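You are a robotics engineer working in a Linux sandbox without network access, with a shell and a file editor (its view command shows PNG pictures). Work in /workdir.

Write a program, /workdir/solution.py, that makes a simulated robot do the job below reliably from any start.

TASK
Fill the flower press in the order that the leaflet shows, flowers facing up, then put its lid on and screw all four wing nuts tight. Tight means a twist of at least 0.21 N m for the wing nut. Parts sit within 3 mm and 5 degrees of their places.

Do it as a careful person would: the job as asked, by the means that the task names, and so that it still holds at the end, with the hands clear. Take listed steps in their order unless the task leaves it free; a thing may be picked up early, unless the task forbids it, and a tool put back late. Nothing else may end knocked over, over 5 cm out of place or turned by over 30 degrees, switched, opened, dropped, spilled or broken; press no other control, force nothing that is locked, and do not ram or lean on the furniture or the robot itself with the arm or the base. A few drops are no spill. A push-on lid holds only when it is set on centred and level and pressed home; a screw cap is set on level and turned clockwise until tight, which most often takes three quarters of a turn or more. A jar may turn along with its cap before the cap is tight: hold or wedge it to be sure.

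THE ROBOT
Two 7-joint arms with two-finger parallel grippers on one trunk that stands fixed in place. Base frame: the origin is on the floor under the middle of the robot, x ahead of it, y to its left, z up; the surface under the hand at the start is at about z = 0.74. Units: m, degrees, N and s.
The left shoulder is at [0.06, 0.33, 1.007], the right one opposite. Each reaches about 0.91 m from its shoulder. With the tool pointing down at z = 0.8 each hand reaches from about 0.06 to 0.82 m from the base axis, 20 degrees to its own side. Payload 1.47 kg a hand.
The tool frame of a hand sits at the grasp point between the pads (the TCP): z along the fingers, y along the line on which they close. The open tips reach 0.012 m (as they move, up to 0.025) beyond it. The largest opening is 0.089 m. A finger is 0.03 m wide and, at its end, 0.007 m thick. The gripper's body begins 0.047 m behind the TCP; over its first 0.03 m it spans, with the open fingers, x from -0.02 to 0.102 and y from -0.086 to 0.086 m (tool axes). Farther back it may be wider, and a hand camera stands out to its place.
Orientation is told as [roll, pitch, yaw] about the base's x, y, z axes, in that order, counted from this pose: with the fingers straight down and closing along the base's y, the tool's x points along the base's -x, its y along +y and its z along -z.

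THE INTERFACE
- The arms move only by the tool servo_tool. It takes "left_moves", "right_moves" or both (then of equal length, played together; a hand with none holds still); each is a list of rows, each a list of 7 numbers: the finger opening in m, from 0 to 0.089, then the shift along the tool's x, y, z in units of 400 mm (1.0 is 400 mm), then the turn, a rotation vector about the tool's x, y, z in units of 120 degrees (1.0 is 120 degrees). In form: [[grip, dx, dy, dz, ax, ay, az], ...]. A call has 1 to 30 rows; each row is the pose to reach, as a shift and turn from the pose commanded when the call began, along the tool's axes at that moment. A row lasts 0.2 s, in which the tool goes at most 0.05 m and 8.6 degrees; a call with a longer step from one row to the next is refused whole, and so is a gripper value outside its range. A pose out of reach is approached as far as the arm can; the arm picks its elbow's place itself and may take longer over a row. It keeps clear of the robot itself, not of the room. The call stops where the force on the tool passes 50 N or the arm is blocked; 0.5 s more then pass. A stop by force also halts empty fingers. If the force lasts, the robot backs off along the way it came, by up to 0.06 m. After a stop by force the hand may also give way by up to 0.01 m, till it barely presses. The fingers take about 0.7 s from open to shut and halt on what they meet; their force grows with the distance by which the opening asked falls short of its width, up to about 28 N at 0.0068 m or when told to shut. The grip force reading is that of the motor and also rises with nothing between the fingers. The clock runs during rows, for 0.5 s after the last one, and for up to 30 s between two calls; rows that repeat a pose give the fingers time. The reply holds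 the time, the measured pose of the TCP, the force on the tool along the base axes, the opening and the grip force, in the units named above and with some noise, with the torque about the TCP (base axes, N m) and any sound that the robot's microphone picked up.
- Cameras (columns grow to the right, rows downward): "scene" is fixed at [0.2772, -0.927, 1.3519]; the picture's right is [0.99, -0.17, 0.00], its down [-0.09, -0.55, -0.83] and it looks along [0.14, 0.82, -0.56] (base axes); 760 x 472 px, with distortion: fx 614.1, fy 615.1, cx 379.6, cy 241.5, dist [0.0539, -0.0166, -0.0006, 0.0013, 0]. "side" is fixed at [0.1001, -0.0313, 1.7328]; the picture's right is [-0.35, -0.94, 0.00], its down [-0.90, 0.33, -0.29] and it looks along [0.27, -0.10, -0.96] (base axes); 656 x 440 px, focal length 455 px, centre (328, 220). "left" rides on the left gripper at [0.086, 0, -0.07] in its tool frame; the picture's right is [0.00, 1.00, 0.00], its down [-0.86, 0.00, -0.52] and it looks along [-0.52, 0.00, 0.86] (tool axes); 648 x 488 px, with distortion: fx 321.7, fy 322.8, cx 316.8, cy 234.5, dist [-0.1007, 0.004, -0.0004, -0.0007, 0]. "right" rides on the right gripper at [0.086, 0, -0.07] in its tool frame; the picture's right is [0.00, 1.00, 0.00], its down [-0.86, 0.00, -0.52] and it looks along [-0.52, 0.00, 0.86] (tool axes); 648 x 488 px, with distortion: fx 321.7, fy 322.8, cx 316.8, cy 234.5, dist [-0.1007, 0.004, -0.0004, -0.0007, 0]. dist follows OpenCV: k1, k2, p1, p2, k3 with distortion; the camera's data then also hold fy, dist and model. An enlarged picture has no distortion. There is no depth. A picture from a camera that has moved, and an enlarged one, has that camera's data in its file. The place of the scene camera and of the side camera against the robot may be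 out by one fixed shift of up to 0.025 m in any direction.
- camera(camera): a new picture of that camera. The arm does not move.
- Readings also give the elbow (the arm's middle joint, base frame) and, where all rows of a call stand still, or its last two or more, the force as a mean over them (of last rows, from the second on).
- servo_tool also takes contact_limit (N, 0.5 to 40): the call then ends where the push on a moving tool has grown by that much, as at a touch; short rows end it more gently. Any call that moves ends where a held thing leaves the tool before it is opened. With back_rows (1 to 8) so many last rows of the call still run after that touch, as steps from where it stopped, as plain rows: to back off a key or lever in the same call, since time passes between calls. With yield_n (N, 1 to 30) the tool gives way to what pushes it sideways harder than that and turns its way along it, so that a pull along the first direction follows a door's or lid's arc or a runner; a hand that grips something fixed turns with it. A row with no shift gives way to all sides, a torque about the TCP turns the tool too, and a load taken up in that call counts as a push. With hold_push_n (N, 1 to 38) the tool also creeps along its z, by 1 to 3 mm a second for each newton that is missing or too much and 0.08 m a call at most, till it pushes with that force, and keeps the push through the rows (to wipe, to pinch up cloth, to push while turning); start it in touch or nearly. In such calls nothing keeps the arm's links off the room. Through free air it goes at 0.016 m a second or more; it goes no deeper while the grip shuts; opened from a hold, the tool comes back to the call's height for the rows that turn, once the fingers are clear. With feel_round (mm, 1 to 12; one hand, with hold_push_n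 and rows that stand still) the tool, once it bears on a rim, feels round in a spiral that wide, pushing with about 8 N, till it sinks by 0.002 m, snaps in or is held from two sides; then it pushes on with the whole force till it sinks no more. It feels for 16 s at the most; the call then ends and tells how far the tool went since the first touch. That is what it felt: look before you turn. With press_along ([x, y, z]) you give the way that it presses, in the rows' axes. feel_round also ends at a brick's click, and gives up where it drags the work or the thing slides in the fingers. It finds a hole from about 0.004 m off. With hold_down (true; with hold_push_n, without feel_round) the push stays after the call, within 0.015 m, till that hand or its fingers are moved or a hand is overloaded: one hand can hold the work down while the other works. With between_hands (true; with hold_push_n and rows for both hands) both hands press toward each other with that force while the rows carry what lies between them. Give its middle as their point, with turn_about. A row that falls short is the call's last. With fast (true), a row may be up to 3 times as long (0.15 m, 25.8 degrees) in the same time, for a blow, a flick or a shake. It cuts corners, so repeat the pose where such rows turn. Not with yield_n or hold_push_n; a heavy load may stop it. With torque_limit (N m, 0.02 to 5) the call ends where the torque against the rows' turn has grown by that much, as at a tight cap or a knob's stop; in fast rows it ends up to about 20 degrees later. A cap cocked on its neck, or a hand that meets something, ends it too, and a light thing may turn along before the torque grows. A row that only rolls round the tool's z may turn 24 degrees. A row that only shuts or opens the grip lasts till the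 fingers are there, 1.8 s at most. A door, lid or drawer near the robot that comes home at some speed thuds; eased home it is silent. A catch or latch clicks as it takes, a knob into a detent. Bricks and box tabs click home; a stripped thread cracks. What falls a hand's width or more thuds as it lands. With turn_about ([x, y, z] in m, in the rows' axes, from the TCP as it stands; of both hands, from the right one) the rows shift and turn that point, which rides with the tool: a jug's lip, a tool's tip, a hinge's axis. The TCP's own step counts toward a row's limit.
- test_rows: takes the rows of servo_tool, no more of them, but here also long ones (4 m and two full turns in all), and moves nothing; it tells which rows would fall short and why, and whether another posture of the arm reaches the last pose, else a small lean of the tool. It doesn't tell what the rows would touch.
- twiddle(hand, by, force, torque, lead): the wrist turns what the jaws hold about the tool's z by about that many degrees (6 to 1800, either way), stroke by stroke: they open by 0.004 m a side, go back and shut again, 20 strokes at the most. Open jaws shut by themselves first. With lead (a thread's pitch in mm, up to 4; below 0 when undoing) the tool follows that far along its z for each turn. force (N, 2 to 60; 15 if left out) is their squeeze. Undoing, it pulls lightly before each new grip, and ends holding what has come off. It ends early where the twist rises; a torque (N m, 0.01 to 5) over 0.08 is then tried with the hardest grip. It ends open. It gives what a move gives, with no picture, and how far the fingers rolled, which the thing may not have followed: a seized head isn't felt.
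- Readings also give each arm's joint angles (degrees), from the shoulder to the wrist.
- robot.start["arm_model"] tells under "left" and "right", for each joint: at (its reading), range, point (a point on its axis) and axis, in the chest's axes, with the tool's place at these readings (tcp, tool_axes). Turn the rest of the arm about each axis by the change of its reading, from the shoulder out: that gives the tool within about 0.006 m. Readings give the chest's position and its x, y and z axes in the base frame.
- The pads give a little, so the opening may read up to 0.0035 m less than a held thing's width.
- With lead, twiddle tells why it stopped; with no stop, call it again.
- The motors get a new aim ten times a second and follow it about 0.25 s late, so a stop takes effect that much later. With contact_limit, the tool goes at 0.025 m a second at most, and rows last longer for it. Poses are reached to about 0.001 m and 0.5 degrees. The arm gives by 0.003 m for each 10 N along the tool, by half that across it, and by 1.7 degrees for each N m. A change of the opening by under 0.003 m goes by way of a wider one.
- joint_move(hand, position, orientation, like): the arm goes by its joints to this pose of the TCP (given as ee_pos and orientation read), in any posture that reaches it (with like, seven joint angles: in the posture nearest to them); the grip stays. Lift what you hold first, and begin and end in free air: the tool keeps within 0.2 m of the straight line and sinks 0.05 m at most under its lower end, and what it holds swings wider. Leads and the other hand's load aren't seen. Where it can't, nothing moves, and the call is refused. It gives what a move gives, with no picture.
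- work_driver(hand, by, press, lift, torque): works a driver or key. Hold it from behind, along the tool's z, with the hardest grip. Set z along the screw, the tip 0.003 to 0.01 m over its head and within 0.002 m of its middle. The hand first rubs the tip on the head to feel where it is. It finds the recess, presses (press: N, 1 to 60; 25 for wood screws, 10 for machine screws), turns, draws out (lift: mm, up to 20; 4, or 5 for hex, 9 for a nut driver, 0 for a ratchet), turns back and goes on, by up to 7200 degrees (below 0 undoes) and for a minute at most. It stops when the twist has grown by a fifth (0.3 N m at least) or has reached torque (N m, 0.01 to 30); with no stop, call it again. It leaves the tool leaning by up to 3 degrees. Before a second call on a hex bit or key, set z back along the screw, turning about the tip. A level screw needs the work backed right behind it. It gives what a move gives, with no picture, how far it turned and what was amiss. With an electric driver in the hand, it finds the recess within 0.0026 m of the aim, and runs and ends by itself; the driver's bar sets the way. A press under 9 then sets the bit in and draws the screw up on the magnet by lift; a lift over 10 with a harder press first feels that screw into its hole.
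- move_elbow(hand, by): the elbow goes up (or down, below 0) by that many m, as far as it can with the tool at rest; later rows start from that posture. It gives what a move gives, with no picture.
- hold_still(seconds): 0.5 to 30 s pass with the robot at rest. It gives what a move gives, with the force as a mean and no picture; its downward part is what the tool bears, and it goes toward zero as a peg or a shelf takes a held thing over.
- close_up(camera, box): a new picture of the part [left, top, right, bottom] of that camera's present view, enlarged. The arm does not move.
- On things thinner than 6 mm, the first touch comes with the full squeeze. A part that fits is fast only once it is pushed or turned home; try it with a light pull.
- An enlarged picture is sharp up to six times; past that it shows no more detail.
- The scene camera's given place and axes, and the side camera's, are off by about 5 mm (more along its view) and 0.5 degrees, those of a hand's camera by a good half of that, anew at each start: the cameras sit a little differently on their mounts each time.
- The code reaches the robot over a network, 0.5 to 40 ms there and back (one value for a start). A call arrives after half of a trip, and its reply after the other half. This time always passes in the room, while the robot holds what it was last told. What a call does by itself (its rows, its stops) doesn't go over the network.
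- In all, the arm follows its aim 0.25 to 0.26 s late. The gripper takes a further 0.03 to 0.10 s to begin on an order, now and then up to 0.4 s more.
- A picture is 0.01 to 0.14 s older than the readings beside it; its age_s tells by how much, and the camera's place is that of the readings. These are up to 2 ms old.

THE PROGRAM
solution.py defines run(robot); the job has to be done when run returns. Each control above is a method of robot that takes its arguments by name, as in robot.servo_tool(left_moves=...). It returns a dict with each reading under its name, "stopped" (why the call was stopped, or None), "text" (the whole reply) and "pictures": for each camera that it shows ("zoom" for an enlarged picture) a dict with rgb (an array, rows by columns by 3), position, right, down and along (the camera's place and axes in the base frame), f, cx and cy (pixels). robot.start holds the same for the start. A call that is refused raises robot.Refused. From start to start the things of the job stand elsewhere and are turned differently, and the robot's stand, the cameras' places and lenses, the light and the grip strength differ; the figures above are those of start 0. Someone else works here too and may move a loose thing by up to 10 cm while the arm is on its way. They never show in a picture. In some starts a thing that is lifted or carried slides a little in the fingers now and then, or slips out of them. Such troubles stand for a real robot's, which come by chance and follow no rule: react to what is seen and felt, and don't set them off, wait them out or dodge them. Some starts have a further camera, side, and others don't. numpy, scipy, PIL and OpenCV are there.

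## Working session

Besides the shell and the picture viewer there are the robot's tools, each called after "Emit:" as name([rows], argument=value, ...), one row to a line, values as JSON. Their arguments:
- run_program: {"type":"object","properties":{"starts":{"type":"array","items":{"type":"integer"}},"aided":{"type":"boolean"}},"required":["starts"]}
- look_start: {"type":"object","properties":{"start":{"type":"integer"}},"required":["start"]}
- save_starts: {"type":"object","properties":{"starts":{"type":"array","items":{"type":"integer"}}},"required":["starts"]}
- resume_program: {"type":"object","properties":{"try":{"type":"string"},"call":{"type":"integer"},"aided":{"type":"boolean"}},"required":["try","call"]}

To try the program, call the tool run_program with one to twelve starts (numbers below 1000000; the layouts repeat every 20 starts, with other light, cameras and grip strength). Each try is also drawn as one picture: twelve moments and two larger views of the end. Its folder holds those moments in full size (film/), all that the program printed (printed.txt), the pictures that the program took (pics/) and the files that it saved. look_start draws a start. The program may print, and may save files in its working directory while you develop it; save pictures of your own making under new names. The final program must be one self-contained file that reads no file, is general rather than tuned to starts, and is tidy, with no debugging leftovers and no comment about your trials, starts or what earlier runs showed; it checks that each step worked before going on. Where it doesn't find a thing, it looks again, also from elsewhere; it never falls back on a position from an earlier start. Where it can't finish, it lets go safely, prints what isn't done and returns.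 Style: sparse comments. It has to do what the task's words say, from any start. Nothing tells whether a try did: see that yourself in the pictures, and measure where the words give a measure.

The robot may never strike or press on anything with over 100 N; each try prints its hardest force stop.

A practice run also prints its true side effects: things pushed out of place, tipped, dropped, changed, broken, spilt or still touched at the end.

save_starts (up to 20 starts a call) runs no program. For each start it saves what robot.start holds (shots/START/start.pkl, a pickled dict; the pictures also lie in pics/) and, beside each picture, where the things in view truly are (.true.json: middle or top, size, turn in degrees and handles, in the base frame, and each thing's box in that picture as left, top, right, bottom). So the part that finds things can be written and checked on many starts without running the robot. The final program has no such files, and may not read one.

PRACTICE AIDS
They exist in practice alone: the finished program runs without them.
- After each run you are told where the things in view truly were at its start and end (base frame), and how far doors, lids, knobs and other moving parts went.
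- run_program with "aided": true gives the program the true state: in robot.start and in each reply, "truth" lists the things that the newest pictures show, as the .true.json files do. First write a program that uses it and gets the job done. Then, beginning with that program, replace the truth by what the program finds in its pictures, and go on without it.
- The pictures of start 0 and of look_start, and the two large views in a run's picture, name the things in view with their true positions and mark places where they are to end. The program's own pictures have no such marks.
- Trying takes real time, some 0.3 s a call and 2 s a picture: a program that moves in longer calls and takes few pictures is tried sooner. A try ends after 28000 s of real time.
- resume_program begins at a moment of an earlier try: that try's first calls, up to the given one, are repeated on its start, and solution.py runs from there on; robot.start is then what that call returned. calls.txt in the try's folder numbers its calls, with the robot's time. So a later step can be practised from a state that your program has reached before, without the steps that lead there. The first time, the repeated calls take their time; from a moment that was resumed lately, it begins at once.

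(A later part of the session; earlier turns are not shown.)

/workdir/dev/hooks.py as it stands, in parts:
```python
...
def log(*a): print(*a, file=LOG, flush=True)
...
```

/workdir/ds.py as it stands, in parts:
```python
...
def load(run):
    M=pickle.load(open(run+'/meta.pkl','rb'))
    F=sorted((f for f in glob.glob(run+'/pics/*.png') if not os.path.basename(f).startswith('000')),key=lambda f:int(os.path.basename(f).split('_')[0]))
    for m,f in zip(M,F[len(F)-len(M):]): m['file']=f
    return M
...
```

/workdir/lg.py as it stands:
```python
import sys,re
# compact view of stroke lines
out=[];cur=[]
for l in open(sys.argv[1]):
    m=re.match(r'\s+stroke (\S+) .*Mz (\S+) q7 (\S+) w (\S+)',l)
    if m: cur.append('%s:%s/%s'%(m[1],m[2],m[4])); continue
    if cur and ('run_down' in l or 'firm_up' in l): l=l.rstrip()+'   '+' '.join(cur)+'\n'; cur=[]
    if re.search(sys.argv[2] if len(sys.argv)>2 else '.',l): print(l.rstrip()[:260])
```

```bash
cd /workdir && cat > tq1.py <<'E'
import pickle,glob,numpy as np,collections,sys
for d in sorted(glob.glob('runs/028_*')+glob.glob('runs/026_*')):
    M=pickle.load(open(d+'/meta.pkl','rb'))
    out=[]
    for n in ('right','left'):
        q=np.array([m['reply'][n+'_joint angles'] for m in M]); tags=[m['tag'] for m in M]
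        bad=collections.Counter(t for t,a in zip(tags,q) if abs(a[0])>100)
        out.append('%s q1 %d..%d q3 %d..%d q5 %d..%d %s'%(n[0],q[:,0].min(),q[:,0].max(),q[:,2].min(),q[:,2].max(),q[:,4].min(),q[:,4].max(),dict(bad) or ''))
    print(d[5:],' | '.join(out))
E
python3 tq1.py; grep -h "joint . at its end" runs/02[5-8]*/log.txt | sed 's/.*(row [0-9]*: //; s/;.*//' | sort | uniq -c; grep -l "joint . at its end" runs/02[5-8]*/log.txt
```

```text
026_start103 r q1 -36..15 q3 -35..30 q5 -39..49  | l q1 -26..77 q3 -22..60 q5 -45..71 
026_start80 r q1 -47..14 q3 -31..78 q5 0..50  | l q1 -40..69 q3 -14..72 q5 -35..48 
026_start81 r q1 -69..51 q3 -22..91 q5 -28..87  | l q1 -46..66 q3 -18..78 q5 -23..62 
026_start82 r q1 -27..16 q3 -23..62 q5 -46..49  | l q1 -26..79 q3 -54..34 q5 -30..75 
026_start84 r q1 -51..23 q3 -28..53 q5 -41..62  | l q1 -35..68 q3 -13..77 q5 -28..69 
026_start85 r q1 -39..19 q3 -25..76 q5 0..43  | l q1 -26..59 q3 -1..60 q5 -43..85 
026_start86 r q1 -64..14 q3 -28..102 q5 -16..48  | l q1 -38..71 q3 -22..81 q5 -34..75 
026_start87 r q1 -27..19 q3 -6..58 q5 -48..52  | l q1 -44..41 q3 -2..32 q5 -43..53 
026_start89 r q1 -41..22 q3 -17..81 q5 0..45  | l q1 -26..79 q3 -41..59 q5 -47..82 
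026_start90 r q1 -34..40 q3 -29..36 q5 -33..57  | l q1 -35..72 q3 -22..75 q5 -35..67 
026_start91 r q1 -62..43 q3 -16..88 q5 -33..76  | l q1 -73..71 q3 -23..97 q5 -28..90 
026_start92 r q1 -26..32 q3 -17..44 q5 -42..58  | l q1 -62..51 q3 -12..78 q5 -38..70 
028_start142 r q1 -27..174 q3 -140..59 q5 -62..100 {'overhead': 3, 'see_nut': 4, 'peek_start_nut': 2} | l q1 -28..66 q3 -13..64 q5 -50..74 
028_start143 r q1 -28..130 q3 -125..30 q5 -40..121 {'overhead': 1} | l q1 -26..98 q3 -73..58 q5 -36..120 
028_start145 r q1 -38..147 q3 -139..75 q5 -54..54 {'see_nut': 2, 'overhead': 3} | l q1 -27..59 q3 -2..80 q5 -43..87 
028_start146 r q1 -29..153 q3 -126..70 q5 -117..113 {'peek_start_nut': 1, 'see_nut': 2} | l q1 -41..71 q3 -7..73 q5 -43..83 
028_start147 r q1 -34..174 q3 -111..61 q5 -81..91 {'see_nut': 3, 'peek_start_nut': 1, 'overhead': 3} | l q1 -76..40 q3 -8..63 q5 -44..75 
028_start149 r q1 -43..150 q3 -134..110 q5 -43..87 {'see_nut': 2, 'peek_start_nut': 1, 'overhead': 2} | l q1 -56..44 q3 -9..70 q5 -46..83 
028_start150 r q1 -116..86 q3 -94..109 q5 -167..139 {'see_nut': 1} | l q1 -26..74 q3 -43..49 q5 -32..65 
028_start151 r q1 -26..54 q3 -26..32 q5 -32..95  | l q1 -78..70 q3 -21..97 q5 -28..109 
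028_start154 r q1 -77..87 q3 -65..77 q5 -33..100  | l q1 -31..82 q3 -47..54 q5 -53..93 
028_start155 r q1 -28..146 q3 -138..53 q5 -44..120 {'overhead': 2, 'see_nut': 2} | l q1 -41..81 q3 -48..78 q5 -37..75 
028_start157 r q1 -51..174 q3 -97..74 q5 -73..59 {'see_nut': 2, 'peek_start_nut': 1} | l q1 -26..74 q3 -3..56 q5 -49..87 
028_start158 r q1 -26..16 q3 -16..30 q5 -40..49  | l q1 -26..72 q3 -14..43 q5 -34..21 
      5 joint 1 at its end (1 is at the shoulder)
runs/028_start146/log.txt
runs/028_start147/log.txt
```

```bash
cd /workdir && head -12 runs/028_start158/log.txt | cut -c1-250; grep -h "out of reach, app" runs/02[5-8]*/log.txt | sed 's/.*\[//; s/row [0-9]*//g; s/[0-9.]* m and.*//' | sort | uniq -c | sort -rn | head; cat mock.py | head -80
```

```text
     fly right t6 [-27 -18  -1 119   0  79 -58] err 0.5
     fly left t13 [-26 -18  -2 119   0  79 -58] err 0.8
#12 t18 find_press () -> None
 #20 t34 calibrate () -> (P(1.5,-4.3,0.9|-0.3,-0.1,0.2) P(579.4,-184.9,756.5|0.0,0.0,0.2))
  #22 t42 stopped in row 11 (right hand): the force on the tool change 
 #23 t44 calibrate () -> (P(1.5,-4.0,1.0|-0.3,-0.1,0.2) P(579.4,-184.9,757.0|0.0,0.0,0.2))
#23 t44 gauge (right) -> None
     fly right t55 [-26 -18  -1 119   0  79 -57] err 1.2
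 #35 t70 calibrate () -> (P(0.1,-0.2,-3.3|0.2,0.1,-0.1) P(579.7,-184.6,756.8|0.0,0.0,0.0))
  #37 t79 stopped in row 13 (left hand): the force on the tool changed 
 #39 t84 calibrate () -> (P(0.1,-0.2,-3.3|0.2,0.1,-0.1) P(579.7,-184.6,756.8|0.0,0.0,0.0))
#39 t84 gauge (left) -> None
     13 'right hand out of reach, approached as far as the arm can:  (: the arm is stretched; short by 
      5 'right hand out of reach, approached as far as the arm can:  (: joint 1 at its end (1 is at the shoulder); short by 
      1 'left hand out of reach, approached as far as the arm can:  (: the arm is stretched; short by 
import pickle,sys,json,glob,numpy as np,os,runpy
from scipy.spatial.transform import Rotation as Rot
D=np.diag([-1.,1,-1])
class Refused(Exception): pass
class Mock:
    Refused=Refused
    def __init__(s,k):
        s.start=pickle.load(open(f'/workdir/shots/{k}/start.pkl','rb')); s.t=0
        th={}
        for f in glob.glob(f'/workdir/shots/{k}/pics/*.true.json'):
            for t in json.load(open(f))['things']: th[(t['name'],tuple(t['centre']))]=t
        s.start['truth']=list(th.values()); s.st={}
        for n in ('left','right'): s.st[n]=[np.array(s.start[n+'_ee_pos']),D.copy(),0.089,s.start[n+'_joint angles'][-1]]
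    def reply(s,pics=None):
        r=dict(s.start); r['time']=s.t; r['pictures']=pics or {}; r['text']=''
        for n,(p,R,w,q7) in s.st.items():
            r[n+'_ee_pos']=p; r[n+'_orientation']=Rot.from_matrix(R@D).as_euler('xyz',degrees=True); r[n+'_width']=max(w,0.0028); r[n+'_joint angles']=[0]*6+[q7]
        return r
    def servo_tool(s,**kw):
        for n in s.st:
            rows=kw.get(n+'_moves')
            if rows:
                assert 1<=len(rows)<=30; p0,R0,_,q7=s.st[n]; p,R=p0,R0; sg=1 if n=='left' else -1
                az=lambda p,R: np.degrees(np.arctan2(*(p-0.247*R[:,2]-[0.06,0.33*sg,0])[1::-1]))
                for r in rows:
                    assert 0<=r[0]<=0.089
                    p1=p0+R0@np.array(r[1:4])*0.4; R1=R0@Rot.from_rotvec(np.radians(r[4:])*120).as_matrix()
                    rv=np.degrees(Rot.from_matrix(R.T@R1).as_rotvec())
                    assert np.linalg.norm(p1-p)<0.0501 and (np.linalg.norm(rv)<8.6 or (np.linalg.norm(rv[:2])<0.01 and abs(rv[2])<24)),(p1-p,rv)
                    q7-=sg*(rv[2]+az(p1,R1)-az(p,R)); p,R=p1,R1; s.t+=0.2
                s.st[n]=[p,R,r[0],q7]
        s.t+=0.5; r=s.reply()
        if kw.get('contact_limit')==3 : r['stopped']='touch'
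        r['right_moment']=[0,0,0.4]
        return r
    def camera(s,camera):
        p=dict(s.start['pictures'][camera]); P,R=s.st[camera][:2]; p['position']=P+R@[.086,0,-.07]; p['right'],p['down'],p['along']=R[:,1],R@[-.856,0,-.517],R@[-.517,0,.856]
        return dict(stopped=None,text='',truth=s.start['truth'],pictures={camera:p})
    def close_up(s,camera,box):
        assert 0<=box[0]<box[2]<=648 and 0<=box[1]<box[3]<=488,box
        return dict(stopped=None,text='',truth=s.start['truth'],pictures={'zoom':s.start['pictures'][camera]})
    def joint_move(s,hand,position,orientation,like):
        s.st[hand][:2]=np.array(position),Rot.from_euler('xyz',orientation,degrees=True).as_matrix()@D; s.st[hand][3]=like[-1]; s.t+=3; return s.reply()
    def hold_still(s,seconds): s.t+=seconds; return s.reply()
if __name__=='__main__':
    os.makedirs('/tmp/mock',exist_ok=True); os.chdir('/tmp/mock')
    for k in sys.argv[1:]:
        G={}; exec(compile(open('/workdir/solution.py').read(),'/workdir/solution.py','exec'),G); M=Mock(int(k)); G['M']=M
        exec(open('/workdir/dev/fake.py').read(),G); G['run'](M)
```

```bash
cd /workdir && grep -B3 -A1 "arm is stretched" runs/028_start158/log.txt | cut -c1-260; grep -l "arm is stretched" runs/02[5-8]*/log.txt; grep -A1 "arm is stretched" runs/02[5-8]*/log.txt | grep -v start158 | sed 's/runs.//; s/log.txt//; s/right hand out of reach, approached as far as the arm can//' | cut -c1-200 | head -30
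```

```text
  #37 t79 stopped in row 13 (left hand): the force on the tool changed 
 #39 t84 calibrate () -> (P(0.1,-0.2,-3.3|0.2,0.1,-0.1) P(579.7,-184.6,756.8|0.0,0.0,0.0))
#39 t84 gauge (left) -> None
  #40 t88  ['left hand out of reach, approached as far as the arm can: row 3 (row 3: the arm is stretched; short by 0.008 m and 0.0 degrees)']
TROUBLE in read_order the left arm did not get through: out of reach q [44 62  3 20 -3 98 45] [-26 -18  -1 119   0  79 -57]
runs/025_start70/log.txt
runs/026_start103/log.txt
runs/027_start123/log.txt
runs/028_start158/log.txt
025_start70/:  #137 t286  [': row 1 (row 1: the arm is stretched; short by 0.018 m and 0.0 degrees)']
025_start70/-TROUBLE in lay_sheet the right arm did not get through: out of reach q [   9   42   25   64   20   68 -148] [-17  84  32  22  24 118 -16]
--
025_start70/:  #139 t291  [': row 8 (row 8: the arm is stretched; short by 0.006 m and 0.0 degrees)']
025_start70/-#142 t295 let_go () -> None
--
026_start103/:  #122 t233  [': row 1 (row 1: the arm is stretched; short by 0.004 m and 0.0 degrees)']
026_start103/-Traceback (most recent call last):
--
027_start123/:  #134 t271  [': row 2 (row 2: the arm is stretched; short by 0.021 m and 0.0 degrees)']
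027_start123/-TROUBLE in pluck_sheet the right arm did not get through: out of reach q [-27 -18  -1 119   0  79 -58] [ -66   84   75   29   -3  125 -103]
--
027_start123/:  #140 t282  [': row 2 (row 2: the arm is stretched; short by 0.021 m and 0.0 degrees)']
027_start123/-TROUBLE in pluck_sheet the right arm did not get through: out of reach q [-27 -18  -1 119   0  79 -58] [ -59   84   59   18   10  130 -106]
--
027_start123/:  #146 t292  [': row 2 (row 2: the arm is stretched; short by 0.021 m and 0.0 degrees)']
027_start123/-TROUBLE in pluck_sheet the right arm did not get through: out of reach q [-27 -18  -1 119   0  79 -58] [ -58   82   48   18   19  131 -109]
--
027_start123/:  #152 t303  [': row 2 (row 2: the arm is stretched; short by 0.032 m and 0.0 degrees)']
027_start123/-TROUBLE in pluck_sheet the right arm did not get through: out of reach q [-27 -18  -1 119   0  79 -58] [ -62   86   83   21   -9  130 -100]
--
027_start123/:  #158 t314  [': row 2 (row 2: the arm is stretched; short by 0.022 m and 0.0 degrees)']
027_start123/-TROUBLE in pluck_sheet the right arm did not get through: out of reach q [-27 -18  -1 119   0  79 -58] [ -62   84   71   23    0  128 -104]
--
027_start123/:  #164 t324  [': row 2 (row 2: the arm is stretched; short by 0.031 m and 0.0 degrees)']
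027_start123/-TROUBLE in pluck_sheet the right arm did not get through: out of reach q [-27 -18  -1 119   0  79 -58] [ -61   82   60   22   10  129 -106]
--
027_start123/:  #170 t335  [': row 2 (row 2: the arm is stretched; short by 0.021 m and 0.0 degrees)']
027_start123/-TROUBLE in pluck_sheet the right arm did not get through: out of reach q [-26 -18  -1 119   0  79 -58] [ -59   84   60   19    9  130 -106]
--
```

```bash
cd /workdir && python3 - <<'E'
import re
for r in ('028_start142','028_start146'):
    print(r)
    for l in open('/workdir/runs/'+r+'/log.txt'):
        if 'settle' in l or 'fly right' in l: print('  ',re.sub(r' F \[.*','',l.strip())[:90])
        elif re.search(r'seat_nut|add_lid|run_down',l): print(l.strip()[:50])
E
cat dev/kin.py | head -40
```

```text
028_start142
   fly right t6 [-26 -18  -1 119  -1  79 -57] err 0.7
   fly right t52 [-27 -18  -1 119   0  79 -58] err 1.1
   fly right t97 [-27 -18  -1 119   0  79 -57] err 1.0
   fly right t133 [-25 -18  -2 119  -1  79 -57] err 1.5
   fly right t193 [ -51   28   27   92   47   97 -123] err 2.1
   fly right t229 [-26 -18  -2 119  -1  79 -58] err 0.6
   fly right t294 [ -64   34   24   83   38  111 -128] err 1.2
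   fly right t333 [-24 -18  -3 119  -1  79 -57] err 1.5
   fly right t397 [ -44    6    3  117   46  108 -139] err 1.7
   fly right t432 [-26 -18  -1 119   0  79 -58] err 1.1
   settle 1 [-0.3  0.2 -0.3] [ 19  18   4 118  -2  44 114]
#241 t475 add_lid () -> None
   fly right t485 [-27 -18  -1 119   0  79 -57] err 0.9
   settle 1 [0.4 0.1 0.2] [ 13  37 -10  97   8  46  80]
   settle 1 [-0.2  0.1 -0.2] [  -5    8   24  134   -5   39 -132]
#275 t539 seat_nut ((-1 -1)) -> None
#287 t587 run_down ((-1 -1) 1440) -> None
   settle 1 [ 0.5 -0.4 -0.1] [ 28 -10 -31 165 -12  23  86]
   settle 1 [-0.1  0.1 -0.8] [  39   31  -16  100   11   50 -142]
#309 t634 seat_nut ((1 1)) -> None
#321 t683 run_down ((1 1) 1440) -> None
   settle 1 [0.2 0.5 0.9] [120  44 -94 158  65  49  27]
   settle 1 [ 0.  -0.5 -0. ] [  51   30  -40  110   25   50 -152]
#342 t730 seat_nut ((1 -1)) -> None
#355 t782 run_down ((1 -1) 1440) -> None
   settle 1 [-0.5  0.1  0.2] [ 176  -59 -111  104  -63   65   28]
TROUBLE in seat_nut the right arm did not get thro
   fly right t815 [-26 -18  -1 119   0  79 -58] err 1.0
   settle 2 [ 0.7 -0.3  0.1] [ 33  31  17 109 -13  42 169]
   settle 1 [ 0.6 -0.   0. ] [ -30   32   65  122  -39   51 -108]
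#406 t874 seat_nut ((-1 1)) -> None
#419 t926 run_down ((-1 1) 1440) -> None
#427 t942 run_down ((-1 -1) 1640) -> None
#433 t954 run_down ((1 1) 1640) -> None
#439 t967 run_down ((1 -1) 1640) -> None
#445 t979 run_down ((-1 1) 1640) -> None
#450 t985 run_down ((-1 -1) 1750) -> None
#455 t995 run_down ((1 1) 1750) -> None
#460 t1006 run_down ((1 -1) 1750) -> None
#465 t1016 run_down ((-1 1) 1750) -> None
   fly right t1203 [-26 -18  -1 119   0  79 -57] err 1.5
028_start146
   fly right t5 [-27 -18  -1 119   0  79 -57] err 0.5
   fly right t60 [-27 -18  -1 119   0  79 -58] err 0.4
   fly right t110 [-26 -18  -2 119   0  79 -57] err 0.7
   fly right t148 [-24 -18  -3 119  -1  79 -57] err 0.9
   fly right t212 [ -61   37   37   84   38   99 -119] err 0.9
   fly right t250 [-27 -18  -1 119   0  79 -58] err 1.1
   settle 4 [-0.3 -0.1 -0. ] [-13  22   6 138  85  57 -67]
   settle 1 [ 0.2 -0.4  0.5] [-10  20   3 142  87  58 -69]
   settle 1 [-0.2  0.   0.7] [-12  24   4 134  83  58 -65]
   settle 3 [-0.3  0.1 -0.5] [ -9  20   4 142  94  55 -69]
   settle 1 [-0.5  0.3  0.7] [-10  22   4 138  91  56 -67]
   fly right t663 [ -65   44   25   67   34  118 -126] err 0.7
   fly right t702 [-25 -18  -2 119  -1  79 -57] err 0.9
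   fly right t770 [ -46   13    0  109   43  112 -141] err 1.3
   fly right t809 [-26 -18  -1 119  -1  79 -58] err 1.0
   settle 1 [-0.3  0.6  0.2] [  8  16  10 123  -4  42 110]
#423 t860 add_lid () -> None
   fly right t869 [-27 -18  -1 119   0  79 -58] err 1.3
   settle 4 [-0.9 -1.1  0.1] [14 36  4 99 -3 45 96]
   settle 6 [-0.1 -0.1  0.4] [ -18    5   30  137   -4   38 -132]
#469 t936 seat_nut ((-1 -1)) -> None
#482 t986 run_down ((-1 -1) 1440) -> None
   settle 1 [-0.2 -0.  -0.9] [ 14 -10 -35 169 -24  12  18]
   settle 2 [-0.3 -0.4  0.2] [  40   28  -21  106   12   49 -143]
#506 t1034 seat_nut ((1 1)) -> None
#520 t1089 run_down ((1 1) 1440) -> None
   settle 2 [-0.1  0.4  1. ] [ 117  -36 -129  116  -40   46  133]
TROUBLE in seat_nut the right arm did not get thro
TROUBLE in seat_nut the right arm did not get thro
TROUBLE in seat_nut the right arm did not get thro
TROUBLE in seat_nut the right arm did not get thro
TROUBLE in seat_nut the right arm did not get thro
   fly right t1163 [-27 -18  -1 119   0  79 -58] err 0.8
   settle 1 [ 0.4 -0.2 -0.3] [-21  26  10 115   7  43  24]
   settle 2 [0.5 0.  1. ] [-25  24  15 119 -10  38  38]
   settle 5 [ 0.6  0.1 -0.1] [ -33   30   47  112  -29   50 -114]
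#610 t1249 seat_nut ((1 -1)) -> None
#622 t1297 run_down ((1 -1) 1440) -> None
   settle 1 [ 0.2  0.1 -0.4] [  40   52   -5   70    5   58 -156]
   settle 5 [ 0.3 -0.1  0.7] [  40   11  -14  129    4   41 -138]
#648 t1346 seat_nut ((-1 1)) -> None
#661 t1398 run_down ((-1 1) 1440) -> None
#670 t1415 run_down ((-1 -1) 1640) -> None
#676 t1427 run_down ((1 1) 1640) -> None
#682 t1438 run_down ((1 -1) 1640) -> None
#688 t1450 run_down ((-1 1) 1640) -> None
#693 t1457 run_down ((-1 -1) 1750) -> None
#698 t1467 run_down ((1 1) 1750) -> None
#704 t1479 run_down ((1 -1) 1750) -> None
#710 t1491 run_down ((-1 1) 1750) -> None
   fly right t1685 [-26 -18  -1 119  -1  79 -58] err 0.9
import numpy as np
from scipy.spatial.transform import Rotation as Rot
def rodr(a,t):
    K=np.array([[0,-a[2],a[1]],[a[2],0,-a[0]],[-a[1],a[0],0]])
    return np.eye(3)+np.sin(t)*K+(1-np.cos(t))*K@K
class Kin:
    def __init__(s,start,name):
        m=start['arm_model'][name]; C=np.array(start['chest axes']).T; c=np.array(start['chest position'])
        s.q0=np.radians(m['at']); s.lim=np.radians(m['range'])
        s.P=np.array(m['point'])@C.T+c; s.A=np.array(m['axis'])@C.T; s.A/=np.linalg.norm(s.A,axis=1)[:,None]
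        s.t=C@np.array(m['tcp'])+c; s.T=Rot.from_matrix(C@np.array(m['tool_axes']).T).as_matrix()
    def fk(s,q):
        R=np.eye(3); t=np.zeros(3); P=np.zeros((7,3)); A=np.zeros((7,3))
        for i in range(7):
            P[i]=R@s.P[i]+t; A[i]=R@s.A[i]
            M=rodr(s.A[i],q[i]-s.q0[i]); t=t+R@(s.P[i]-M@s.P[i]); R=R@M
        return R@s.t+t,R@s.T,P,A
    def ik(s,p,R,q,it=60,rest=None):
        q=q.copy()
        for k in range(it):
            t,T,P,A=s.fk(q)
            e=np.r_[p-t,0.3*Rot.from_matrix(R@T.T).as_rotvec()]
            if np.linalg.norm(e)<3e-4 and (rest is None or k>15): return q,True
            J=np.vstack([np.cross(A,t-P).T,0.3*A.T])
            Ji=J.T@np.linalg.inv(J@J.T+1e-4*np.eye(6))
            d=Ji@e
            if rest is not None and k<it-10: d+=(np.eye(7)-Ji@J)@(rest-q)*0.2*np.array([1,1,1,1,1,1,0])
            d*=min(1,0.4/np.abs(d).max())
            q=np.clip(q+d,s.lim[:,0]+0.03,s.lim[:,1]-0.03)
        return q,np.linalg.norm(e)<1e-3
```

```bash
cd /workdir && cat dev/fake.py | cut -c1-220; cat mockall.sh; cat ed.py; cat dev/drop2.py | cut -c1-200
```

```text
TT=M.start['truth']; _C=vec(*things(TT,'base')[0]['centre']); _C[2]=0.757
find_base=lambda v,*a: (1,Pose(_C))
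print_of=lambda v,s: np.zeros(3)
calibrate=lambda v,b,d: (Pose(),Pose(_C))
read_leaflet=lambda v,b: ('pansy','fern','marigold')
_GONE=[]
find_sheets=lambda v,a,s: [(t['name'].split()[0].replace('corrugated','card'),Pose(t['centre'],STANDING.R)) for t in TT if t['tilt']>80 and 'nut' not in t['name'] and abs(t['centre'][1]-a.p[1])<.2 and all(np.linalg.norm(
_pl=Job.pluck_sheet
def _pluck(s,arm,sheet): _GONE.append(sheet.p); return _pl(s,arm,sheet)
Job.pluck_sheet=_pluck
locate=lambda v,g,*a: (g,1.0)
_kind=[None]; kind_of=lambda v,s:_kind[0] or 'wood'
refine=lambda v,p,*a:(p,1.0)
_l=things(TT,'lid')[0]; _rg=np.random.default_rng(int(_C[0]*1000)); _LO=[0]
def hunt(v,shape,edge,area,spread,count,guess=None):
    if shape is RIM: return [(1.0,Pose((*_l['centre'][:2],.757),rot(Z,_l['yaw']+90)))]
    if guess: return [(1.0,guess)]
    a=_rg.uniform(0,360); t=_rg.choice([0,12,12]); y=.27 if edge is card_edge else -.2
    return [(1.0,Pose(_C+(.05,y,-.007+t*.001),rot(rot(Z,a)@X,t)@rot(Z,_rg.uniform(0,90))))]
clutter_round=lambda *a: np.zeros((0,3))
_ps=Job.add_sheet
def _place(s,kind,*a): _kind[0]=kind; _ps(s,kind,*a); _kind[0]=None
Job.add_sheet=_place
along_bar=lambda v,p:p
_lio=Job.lid_is_on; _lc=[0]
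def _lid_on(s): _lio(s); _lc[0]+=1; return _lc[0]>1
Job.lid_is_on=_lid_on
def _nut(t):
    R=rot(Z,t['yaw'])
    if t['tilt']>45: R=min((R@rot(Z,f)@rot(X,t['tilt']) for f in (0,180)),key=lambda R:R[0,2])
    return Pose(vec(*t['centre'])-R@NUT_MIDDLE,R)
_N=[_nut(t) for t in things(TT,'nut')]
def _disc(p,r): g=np.mgrid[-r:r+1,-r:r+1].reshape(2,-1).T; g=g[np.hypot(*g.T)<=r]; return p+np.c_[g,0*g[:,0]]/1000
def _box(p,a,b): g=np.mgrid[-a:a+1:2,-b:b+1:2].reshape(2,-1).T; return p+np.c_[g,0*g[:,0]]/1000
_H=[_box(_C+(x,y,0),10,25) for x,y in [(-.12,.325),(-.045,.325),(.03,.325),(.0345,-.175),(-.0405,-.315),(-.1155,-.19)]]+[_box(_C,76,76)]
_flip=[0]
def brass_spots(v,plane,*a): return [(0.9,n@NUT_MIDDLE) for n in _N],np.concatenate([_disc(n@NUT_MIDDLE,12) for n in _N]+_H)
colour_balance=lambda *a:1.0
follow_slide=lambda v,t,h,s:(h,1.0)
scan=lambda v,p,*a:[(1,p)]
def fit_nut(v,spot): n=min(_N,key=lambda n:np.linalg.norm(n.p-spot)); _L[0]=n; return n,0.9
_L=[0]
_pn=Job.put_nut
def _put(s,arm,held,place,o):
    _N.remove(_L[0]); _N.append(Pose(place.p*(1,1,0)+(0,0,.748),rot(Z,place.yaw)) if tilt(place)<45 else Pose(place.p*(1,1,0)+(0,0,.7573),rot(Z,heading(place.R[:,2])+90)@rot(X,119))); return _pn(s,arm,held,place,o)
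Job.put_nut=_put
Arm.check_grip=lambda *a:None
_sn=Job.start_nut
_ON=[]
nut_on_bolt=lambda v,b,c: 33.0 if any(np.linalg.norm((b@vec(c[0]*.053,c[1]*.053,.031))-p)<.01 for p in _ON) else None
def _start(s,*a): _sn(s,*a); _N.remove(_L[0]); _ON.append(a[1]); return True
Job.start_nut=_start
# clearance of the carry
_cs=Job.carry_sheet
def _carry(s,arm,held):
    rec=[]; pl=Arm.play
    def play(a,steps,**k): rec.extend(steps); return pl(a,steps,**k)
    Arm.play=play
    try: r=_cs(s,arm,held)
    finally: Arm.play=pl
    if not rec: return r
    rest=[vec(*t['centre']) for t in TT if t['tilt']>80 and 'nut' not in t['name'] and all(np.linalg.norm(t['centre']-h)>.02 for h in _GONE)]
    def dist(P): return min([np.linalg.norm(np.maximum(np.abs(P-c)-(0.0015,.06,.06),0),axis=1).min() for c in rest]+[1])
    hp=hand_points(0.003)
    log('   CARRY hand-sheet %.0f sheet-sheet %.0f hand z %.0f sheet z %s stretch %.3f'%(1000*min(dist(p@hp) for p,_ in rec),1000*min(dist(p@held@SHEET[:,0]) for p,_ in rec),1000*min((p@hp)[:,2].min()-.748 for p,_ in rec
    return r
Job.carry_sheet=_carry
for k in ${@:-$(seq 0 19)}; do python3 mock.py $k > /tmp/o.txt 2>&1; echo "== $k $(cat /tmp/o.txt | tail -2 | cut -c1-200) puts $(grep -c ' put_nut (' /tmp/mock/log.txt) trouble $(grep -c TROUBLE /tmp/mock/log.txt) $(tail -1 /tmp/mock/log.txt)"; cp /tmp/mock/log.txt /tmp/mock/log$k.txt; done
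def sub(path, old, new):
    s=open(path).read(); assert s.count(old)==1,(path,old,s.count(old)); open(path,'w').write(s.replace(old,new))
def cut(path, a, b, new):
    s=open(path).read(); i=s.index(a); j=s.index(b,i) if b else len(s); open(path,'w').write(s[:i]+new+s[j:])
A,B,C='/workdir/src/a_core.py','/workdir/src/b_vision.py','/workdir/src/c_job.py'
# own practice drops: open the fingers somewhere on the way, then let the real recovery work
PLAN = []
_carry0, _grip0 = Job.carry_sheet, Job.sheet_grip
def carry_sheet(job, arm, held):
    f = PLAN.pop() if PLAN else None
    if f is None or f > 1: return _carry0(job, arm, held)
    rec = []; arm.play = lambda steps, **k: rec.extend(steps) or True
    _carry0(job, arm, held); del arm.play
    n = int(round(f * len(rec)))
    if n: arm.play(rec[:n])
    log('DROP f %.2f' % f, fmt(arm.aim @ held))
    arm.grip(0.03); arm.move(arm.aim @ Pose((0, 0, -0.04)), step=0.04); arm.grip(0)
    raise Trouble('own drop')
def sheet_grip(job, arm, sheet):
    if PLAN and PLAN[-1] > 1: log('OFFSET GRIP'); return sheet @ edge_grip(arm.side, 14, 0.036) if arm.reaches(sheet @ edge_grip(arm.side, 14, 0.036) + 0.06 * Z) else _grip0(job, arm, sheet)
    return _grip0(job, arm, sheet)
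Job.carry_sheet, Job.sheet_grip = carry_sheet, sheet_grip
_scoop0 = Job.scoop_sheet
def scoop_sheet(job, top, turns):
    c = job.base @ top.p
    log('   LOOSE rel', np.round(top.p * 1000), 'yaw %.0f tilt %.0f' % (top.yaw, tilt(top)), '| truth', tline(lambda t: np.linalg.norm(t['centre'] - c) < .02, job.base.p))
    return _scoop0(job, top, turns)
Job.scoop_sheet = scoop_sheet
def MAIN(robot):
    job = Job(robot); rng = np.random.default_rng(int(abs(sum(robot.start['left_ee_pos']) * 1e4)))
    job.find_press()
    for arm in job.driver, job.other(job.driver): job.gauge(arm)
    order = ['card', 'pansy', 'card', 'fern', 'card', 'marigold']
    job.take_stock(order)
    n = rng.choice([0, 0, 1, 1, 2, 3]); log('N', n)
    for k in range(n + 2):
        if k >= n: PLAN[:] = [rng.choice([0, 2, rng.uniform(0, .3), rng.uniform(0, 1), rng.uniform(0, 1), rng.uniform(0, 1)])]
        job.add_sheet(order[k], order[k:].count(order[k]))
```

```bash
cd /workdir && python3 lg.py runs/028_start146/log.txt | sed -n '/TROUBLE in carry_sheet/,/add_sheet (card 2)/p' | grep -v "fly\|place_sheet\|let_go\|TROUBLE in retrieve" | cut -c1-210 | head -50; cat show.py
```

```text
TROUBLE in carry_sheet the left arm did not get through: stopped in row 8 (left hand): the held thing left the tool; the commanded pose is now the measured one q [ -18   24   13  124   70   77 -100] [-27 -18  -
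  #145 t293 see_sheets (left (card) 2) -> (P(408.5,140.6,807.2|0.1,-90.0,0.1))
     settle 4 [-0.3 -0.1 -0. ] [-13  22   6 138  85  57 -67] F [-1.7 -1.3  2.3]
  #166 t341 stopped in row 3 (left hand): the force on the tool changed
TROUBLE in scoop_sheet the left hand does not hold what it should q [-13  22   6 138  85  58 -68] [-27 -18  -1 119   0  79 -58]
  #179 t363 see_sheets (left (card) 2) -> (P(410.1,140.7,807.2|1.4,-90.0,1.4))
     settle 1 [ 0.2 -0.4  0.5] [-10  20   3 142  87  58 -69] F [-0.3  0.2  2.1]
  #197 t405 stopped in row 2 (left hand): the force on the tool changed
TROUBLE in scoop_sheet the left hand does not hold what it should q [-10  20   3 142  87  58 -69] [-27 -18  -1 119   0  79 -58]
  #208 t423 see_sheets (left (card) 2) -> (P(410.1,140.6,807.2|1.3,-90.0,1.3))
     settle 1 [-0.2  0.   0.7] [-12  24   4 134  83  58 -65] F [-0.2  0.6  0. ]
  #227 t468 stopped in row 6 (left hand): the force on the tool changed
TROUBLE in scoop_sheet the left hand does not hold what it should q [-11  24   4 134  85  58 -65] [-27 -18  -1 119   0  79 -58]
  #239 t489 see_sheets (left (card) 2) -> (P(409.9,140.8,807.2|1.3,-90.0,1.3))
     settle 3 [-0.3  0.1 -0.5] [ -9  20   4 142  94  55 -69] F [-1.1  0.3  3. ]
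  #260 t538 stopped in row 3 (left hand): the force on the tool changed
TROUBLE in scoop_sheet the left hand does not hold what it should q [-10  20   6 142  94  55 -69] [-26 -18  -1 119   0  79 -58]
  #274 t563 see_sheets (left (card) 2) -> (P(409.6,140.5,807.2|1.3,-90.0,1.3))
     settle 1 [-0.5  0.3  0.7] [-10  22   4 138  91  56 -67] F [0.3 0.8 0.5]
   #296 t617 scoop_sheet (P(-22.9,308.5,6.5|0.1,0.0,20.2) T8) -> (left P(-20.0,0.0,76.2|-90.0,0.0,0.0))
  #296 t617 retrieve_sheet (T8) -> (left P(-20.0,0.0,76.2|-90.0,0.0,0.0))
   #301 t628 see_in_hand (left P(-20.0,0.0,76.2|-90.0,0.0,0.0)) -> P(-20.8,0.0,77.5|-90.0,-0.3,-0.3)
   #310 t642 lay_sheet (left P(-20.8,0.0,77.5|-90.0,-0.3,-0.3)) -> True
  #310 t642 put_in (left P(-20.0,0.0,76.2|-90.0,0.0,0.0) T8) -> left
   #317 t654 overhead (right) -> view
  #317 t654 see_top (right) -> None
   TRUTH [0.53, -0.185, 0.768] -90.0 pans -1,1,4 y-90 t0 | card 0,-1,6 y-90 t0 | card -1,0,1 y-90 t0
#317 t654 add_sheet (card 2) -> None
import sys; from ds import *
run,tags,cols,scale=sys.argv[1],sys.argv[2].split(','),int(sys.argv[3]),float(sys.argv[4])
M=[m for r in run.split(',') for m in load('runs/'+r) if m['tag'] in tags]
if len(sys.argv)>5: M=eval('M[%s]'%sys.argv[5])
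sheet([pic(m)['rgb'] for m in M],'v/a.png',cols,scale,['%s %d'%(m['tag'],m['n']) for m in M])
```

```bash
cd /workdir && sed -n '160,168p;195,198p;225,228p;258,261p;290,296p' runs/028_start146/calls.txt | cut -c1-260; python3 - <<'E'
import pickle
M=pickle.load(open('/workdir/runs/028_start146/meta.pkl','rb'))
for m in M:
    if 145<m['n']<297 and m['tag']=='retrieve_sheet' and m['key']=='zoom':
        print(m['n'],[(t['name'][:8],t['centre'],t['yaw'],t['tilt']) for t in m['reply'].get('truth',[]) if 'card' in t['name'] and t['tilt']<45 and t['centre'][1]>0])
E
```

```text
160 333.6 s hold_still
161 335.3 s servo_tool
162 336.2 s servo_tool
163 337.3 s servo_tool
164 338.4 s servo_tool
165 339.5 s servo_tool
166 340.6 s servo_tool
167 341.5 s servo_tool
168 342.6 s servo_tool
195 403.2 s servo_tool
196 404.1 s servo_tool
197 405.0 s servo_tool
198 405.9 s servo_tool
225 465.5 s hold_still
226 466.6 s servo_tool
227 468.2 s servo_tool
228 469.3 s servo_tool
258 535.5 s servo_tool
259 536.6 s servo_tool
260 537.8 s servo_tool
261 538.9 s servo_tool
290 606.5 s hold_still
291 608.0 s servo_tool
292 609.1 s servo_tool
293 611.4 s servo_tool
294 612.5 s servo_tool
295 615.3 s servo_tool
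296 617.2 s servo_tool
151 [('corrugat', [0.501, 0.131, 0.761], -75.0, 0)]
153 [('corrugat', [0.501, 0.131, 0.761], -75.0, 0)]
155 [('corrugat', [0.501, 0.131, 0.761], -75.0, 0)]
185 [('corrugat', [0.501, 0.131, 0.761], -75.0, 0)]
187 [('corrugat', [0.501, 0.131, 0.761], -75.0, 0)]
189 [('corrugat', [0.501, 0.131, 0.761], -75.0, 0)]
215 [('corrugat', [0.501, 0.131, 0.761], -75.0, 0)]
217 [('corrugat', [0.501, 0.131, 0.761], -75.0, 0)]
219 [('corrugat', [0.501, 0.131, 0.761], -75.0, 0)]
245 [('corrugat', [0.507, 0.124, 0.761], -70.0, 0)]
247 [('corrugat', [0.507, 0.124, 0.761], -70.0, 0)]
249 [('corrugat', [0.507, 0.124, 0.761], -70.0, 0)]
281 [('corrugat', [0.507, 0.124, 0.761], -70.0, 0)]
283 [('corrugat', [0.507, 0.124, 0.761], -70.0, 0)]
285 [('corrugat', [0.507, 0.124, 0.761], -70.0, 0)]
```

```bash
cd /workdir && python3 show.py 028_start146 retrieve_sheet 5 0.5 '2::5'
```

```text
(no output)
```

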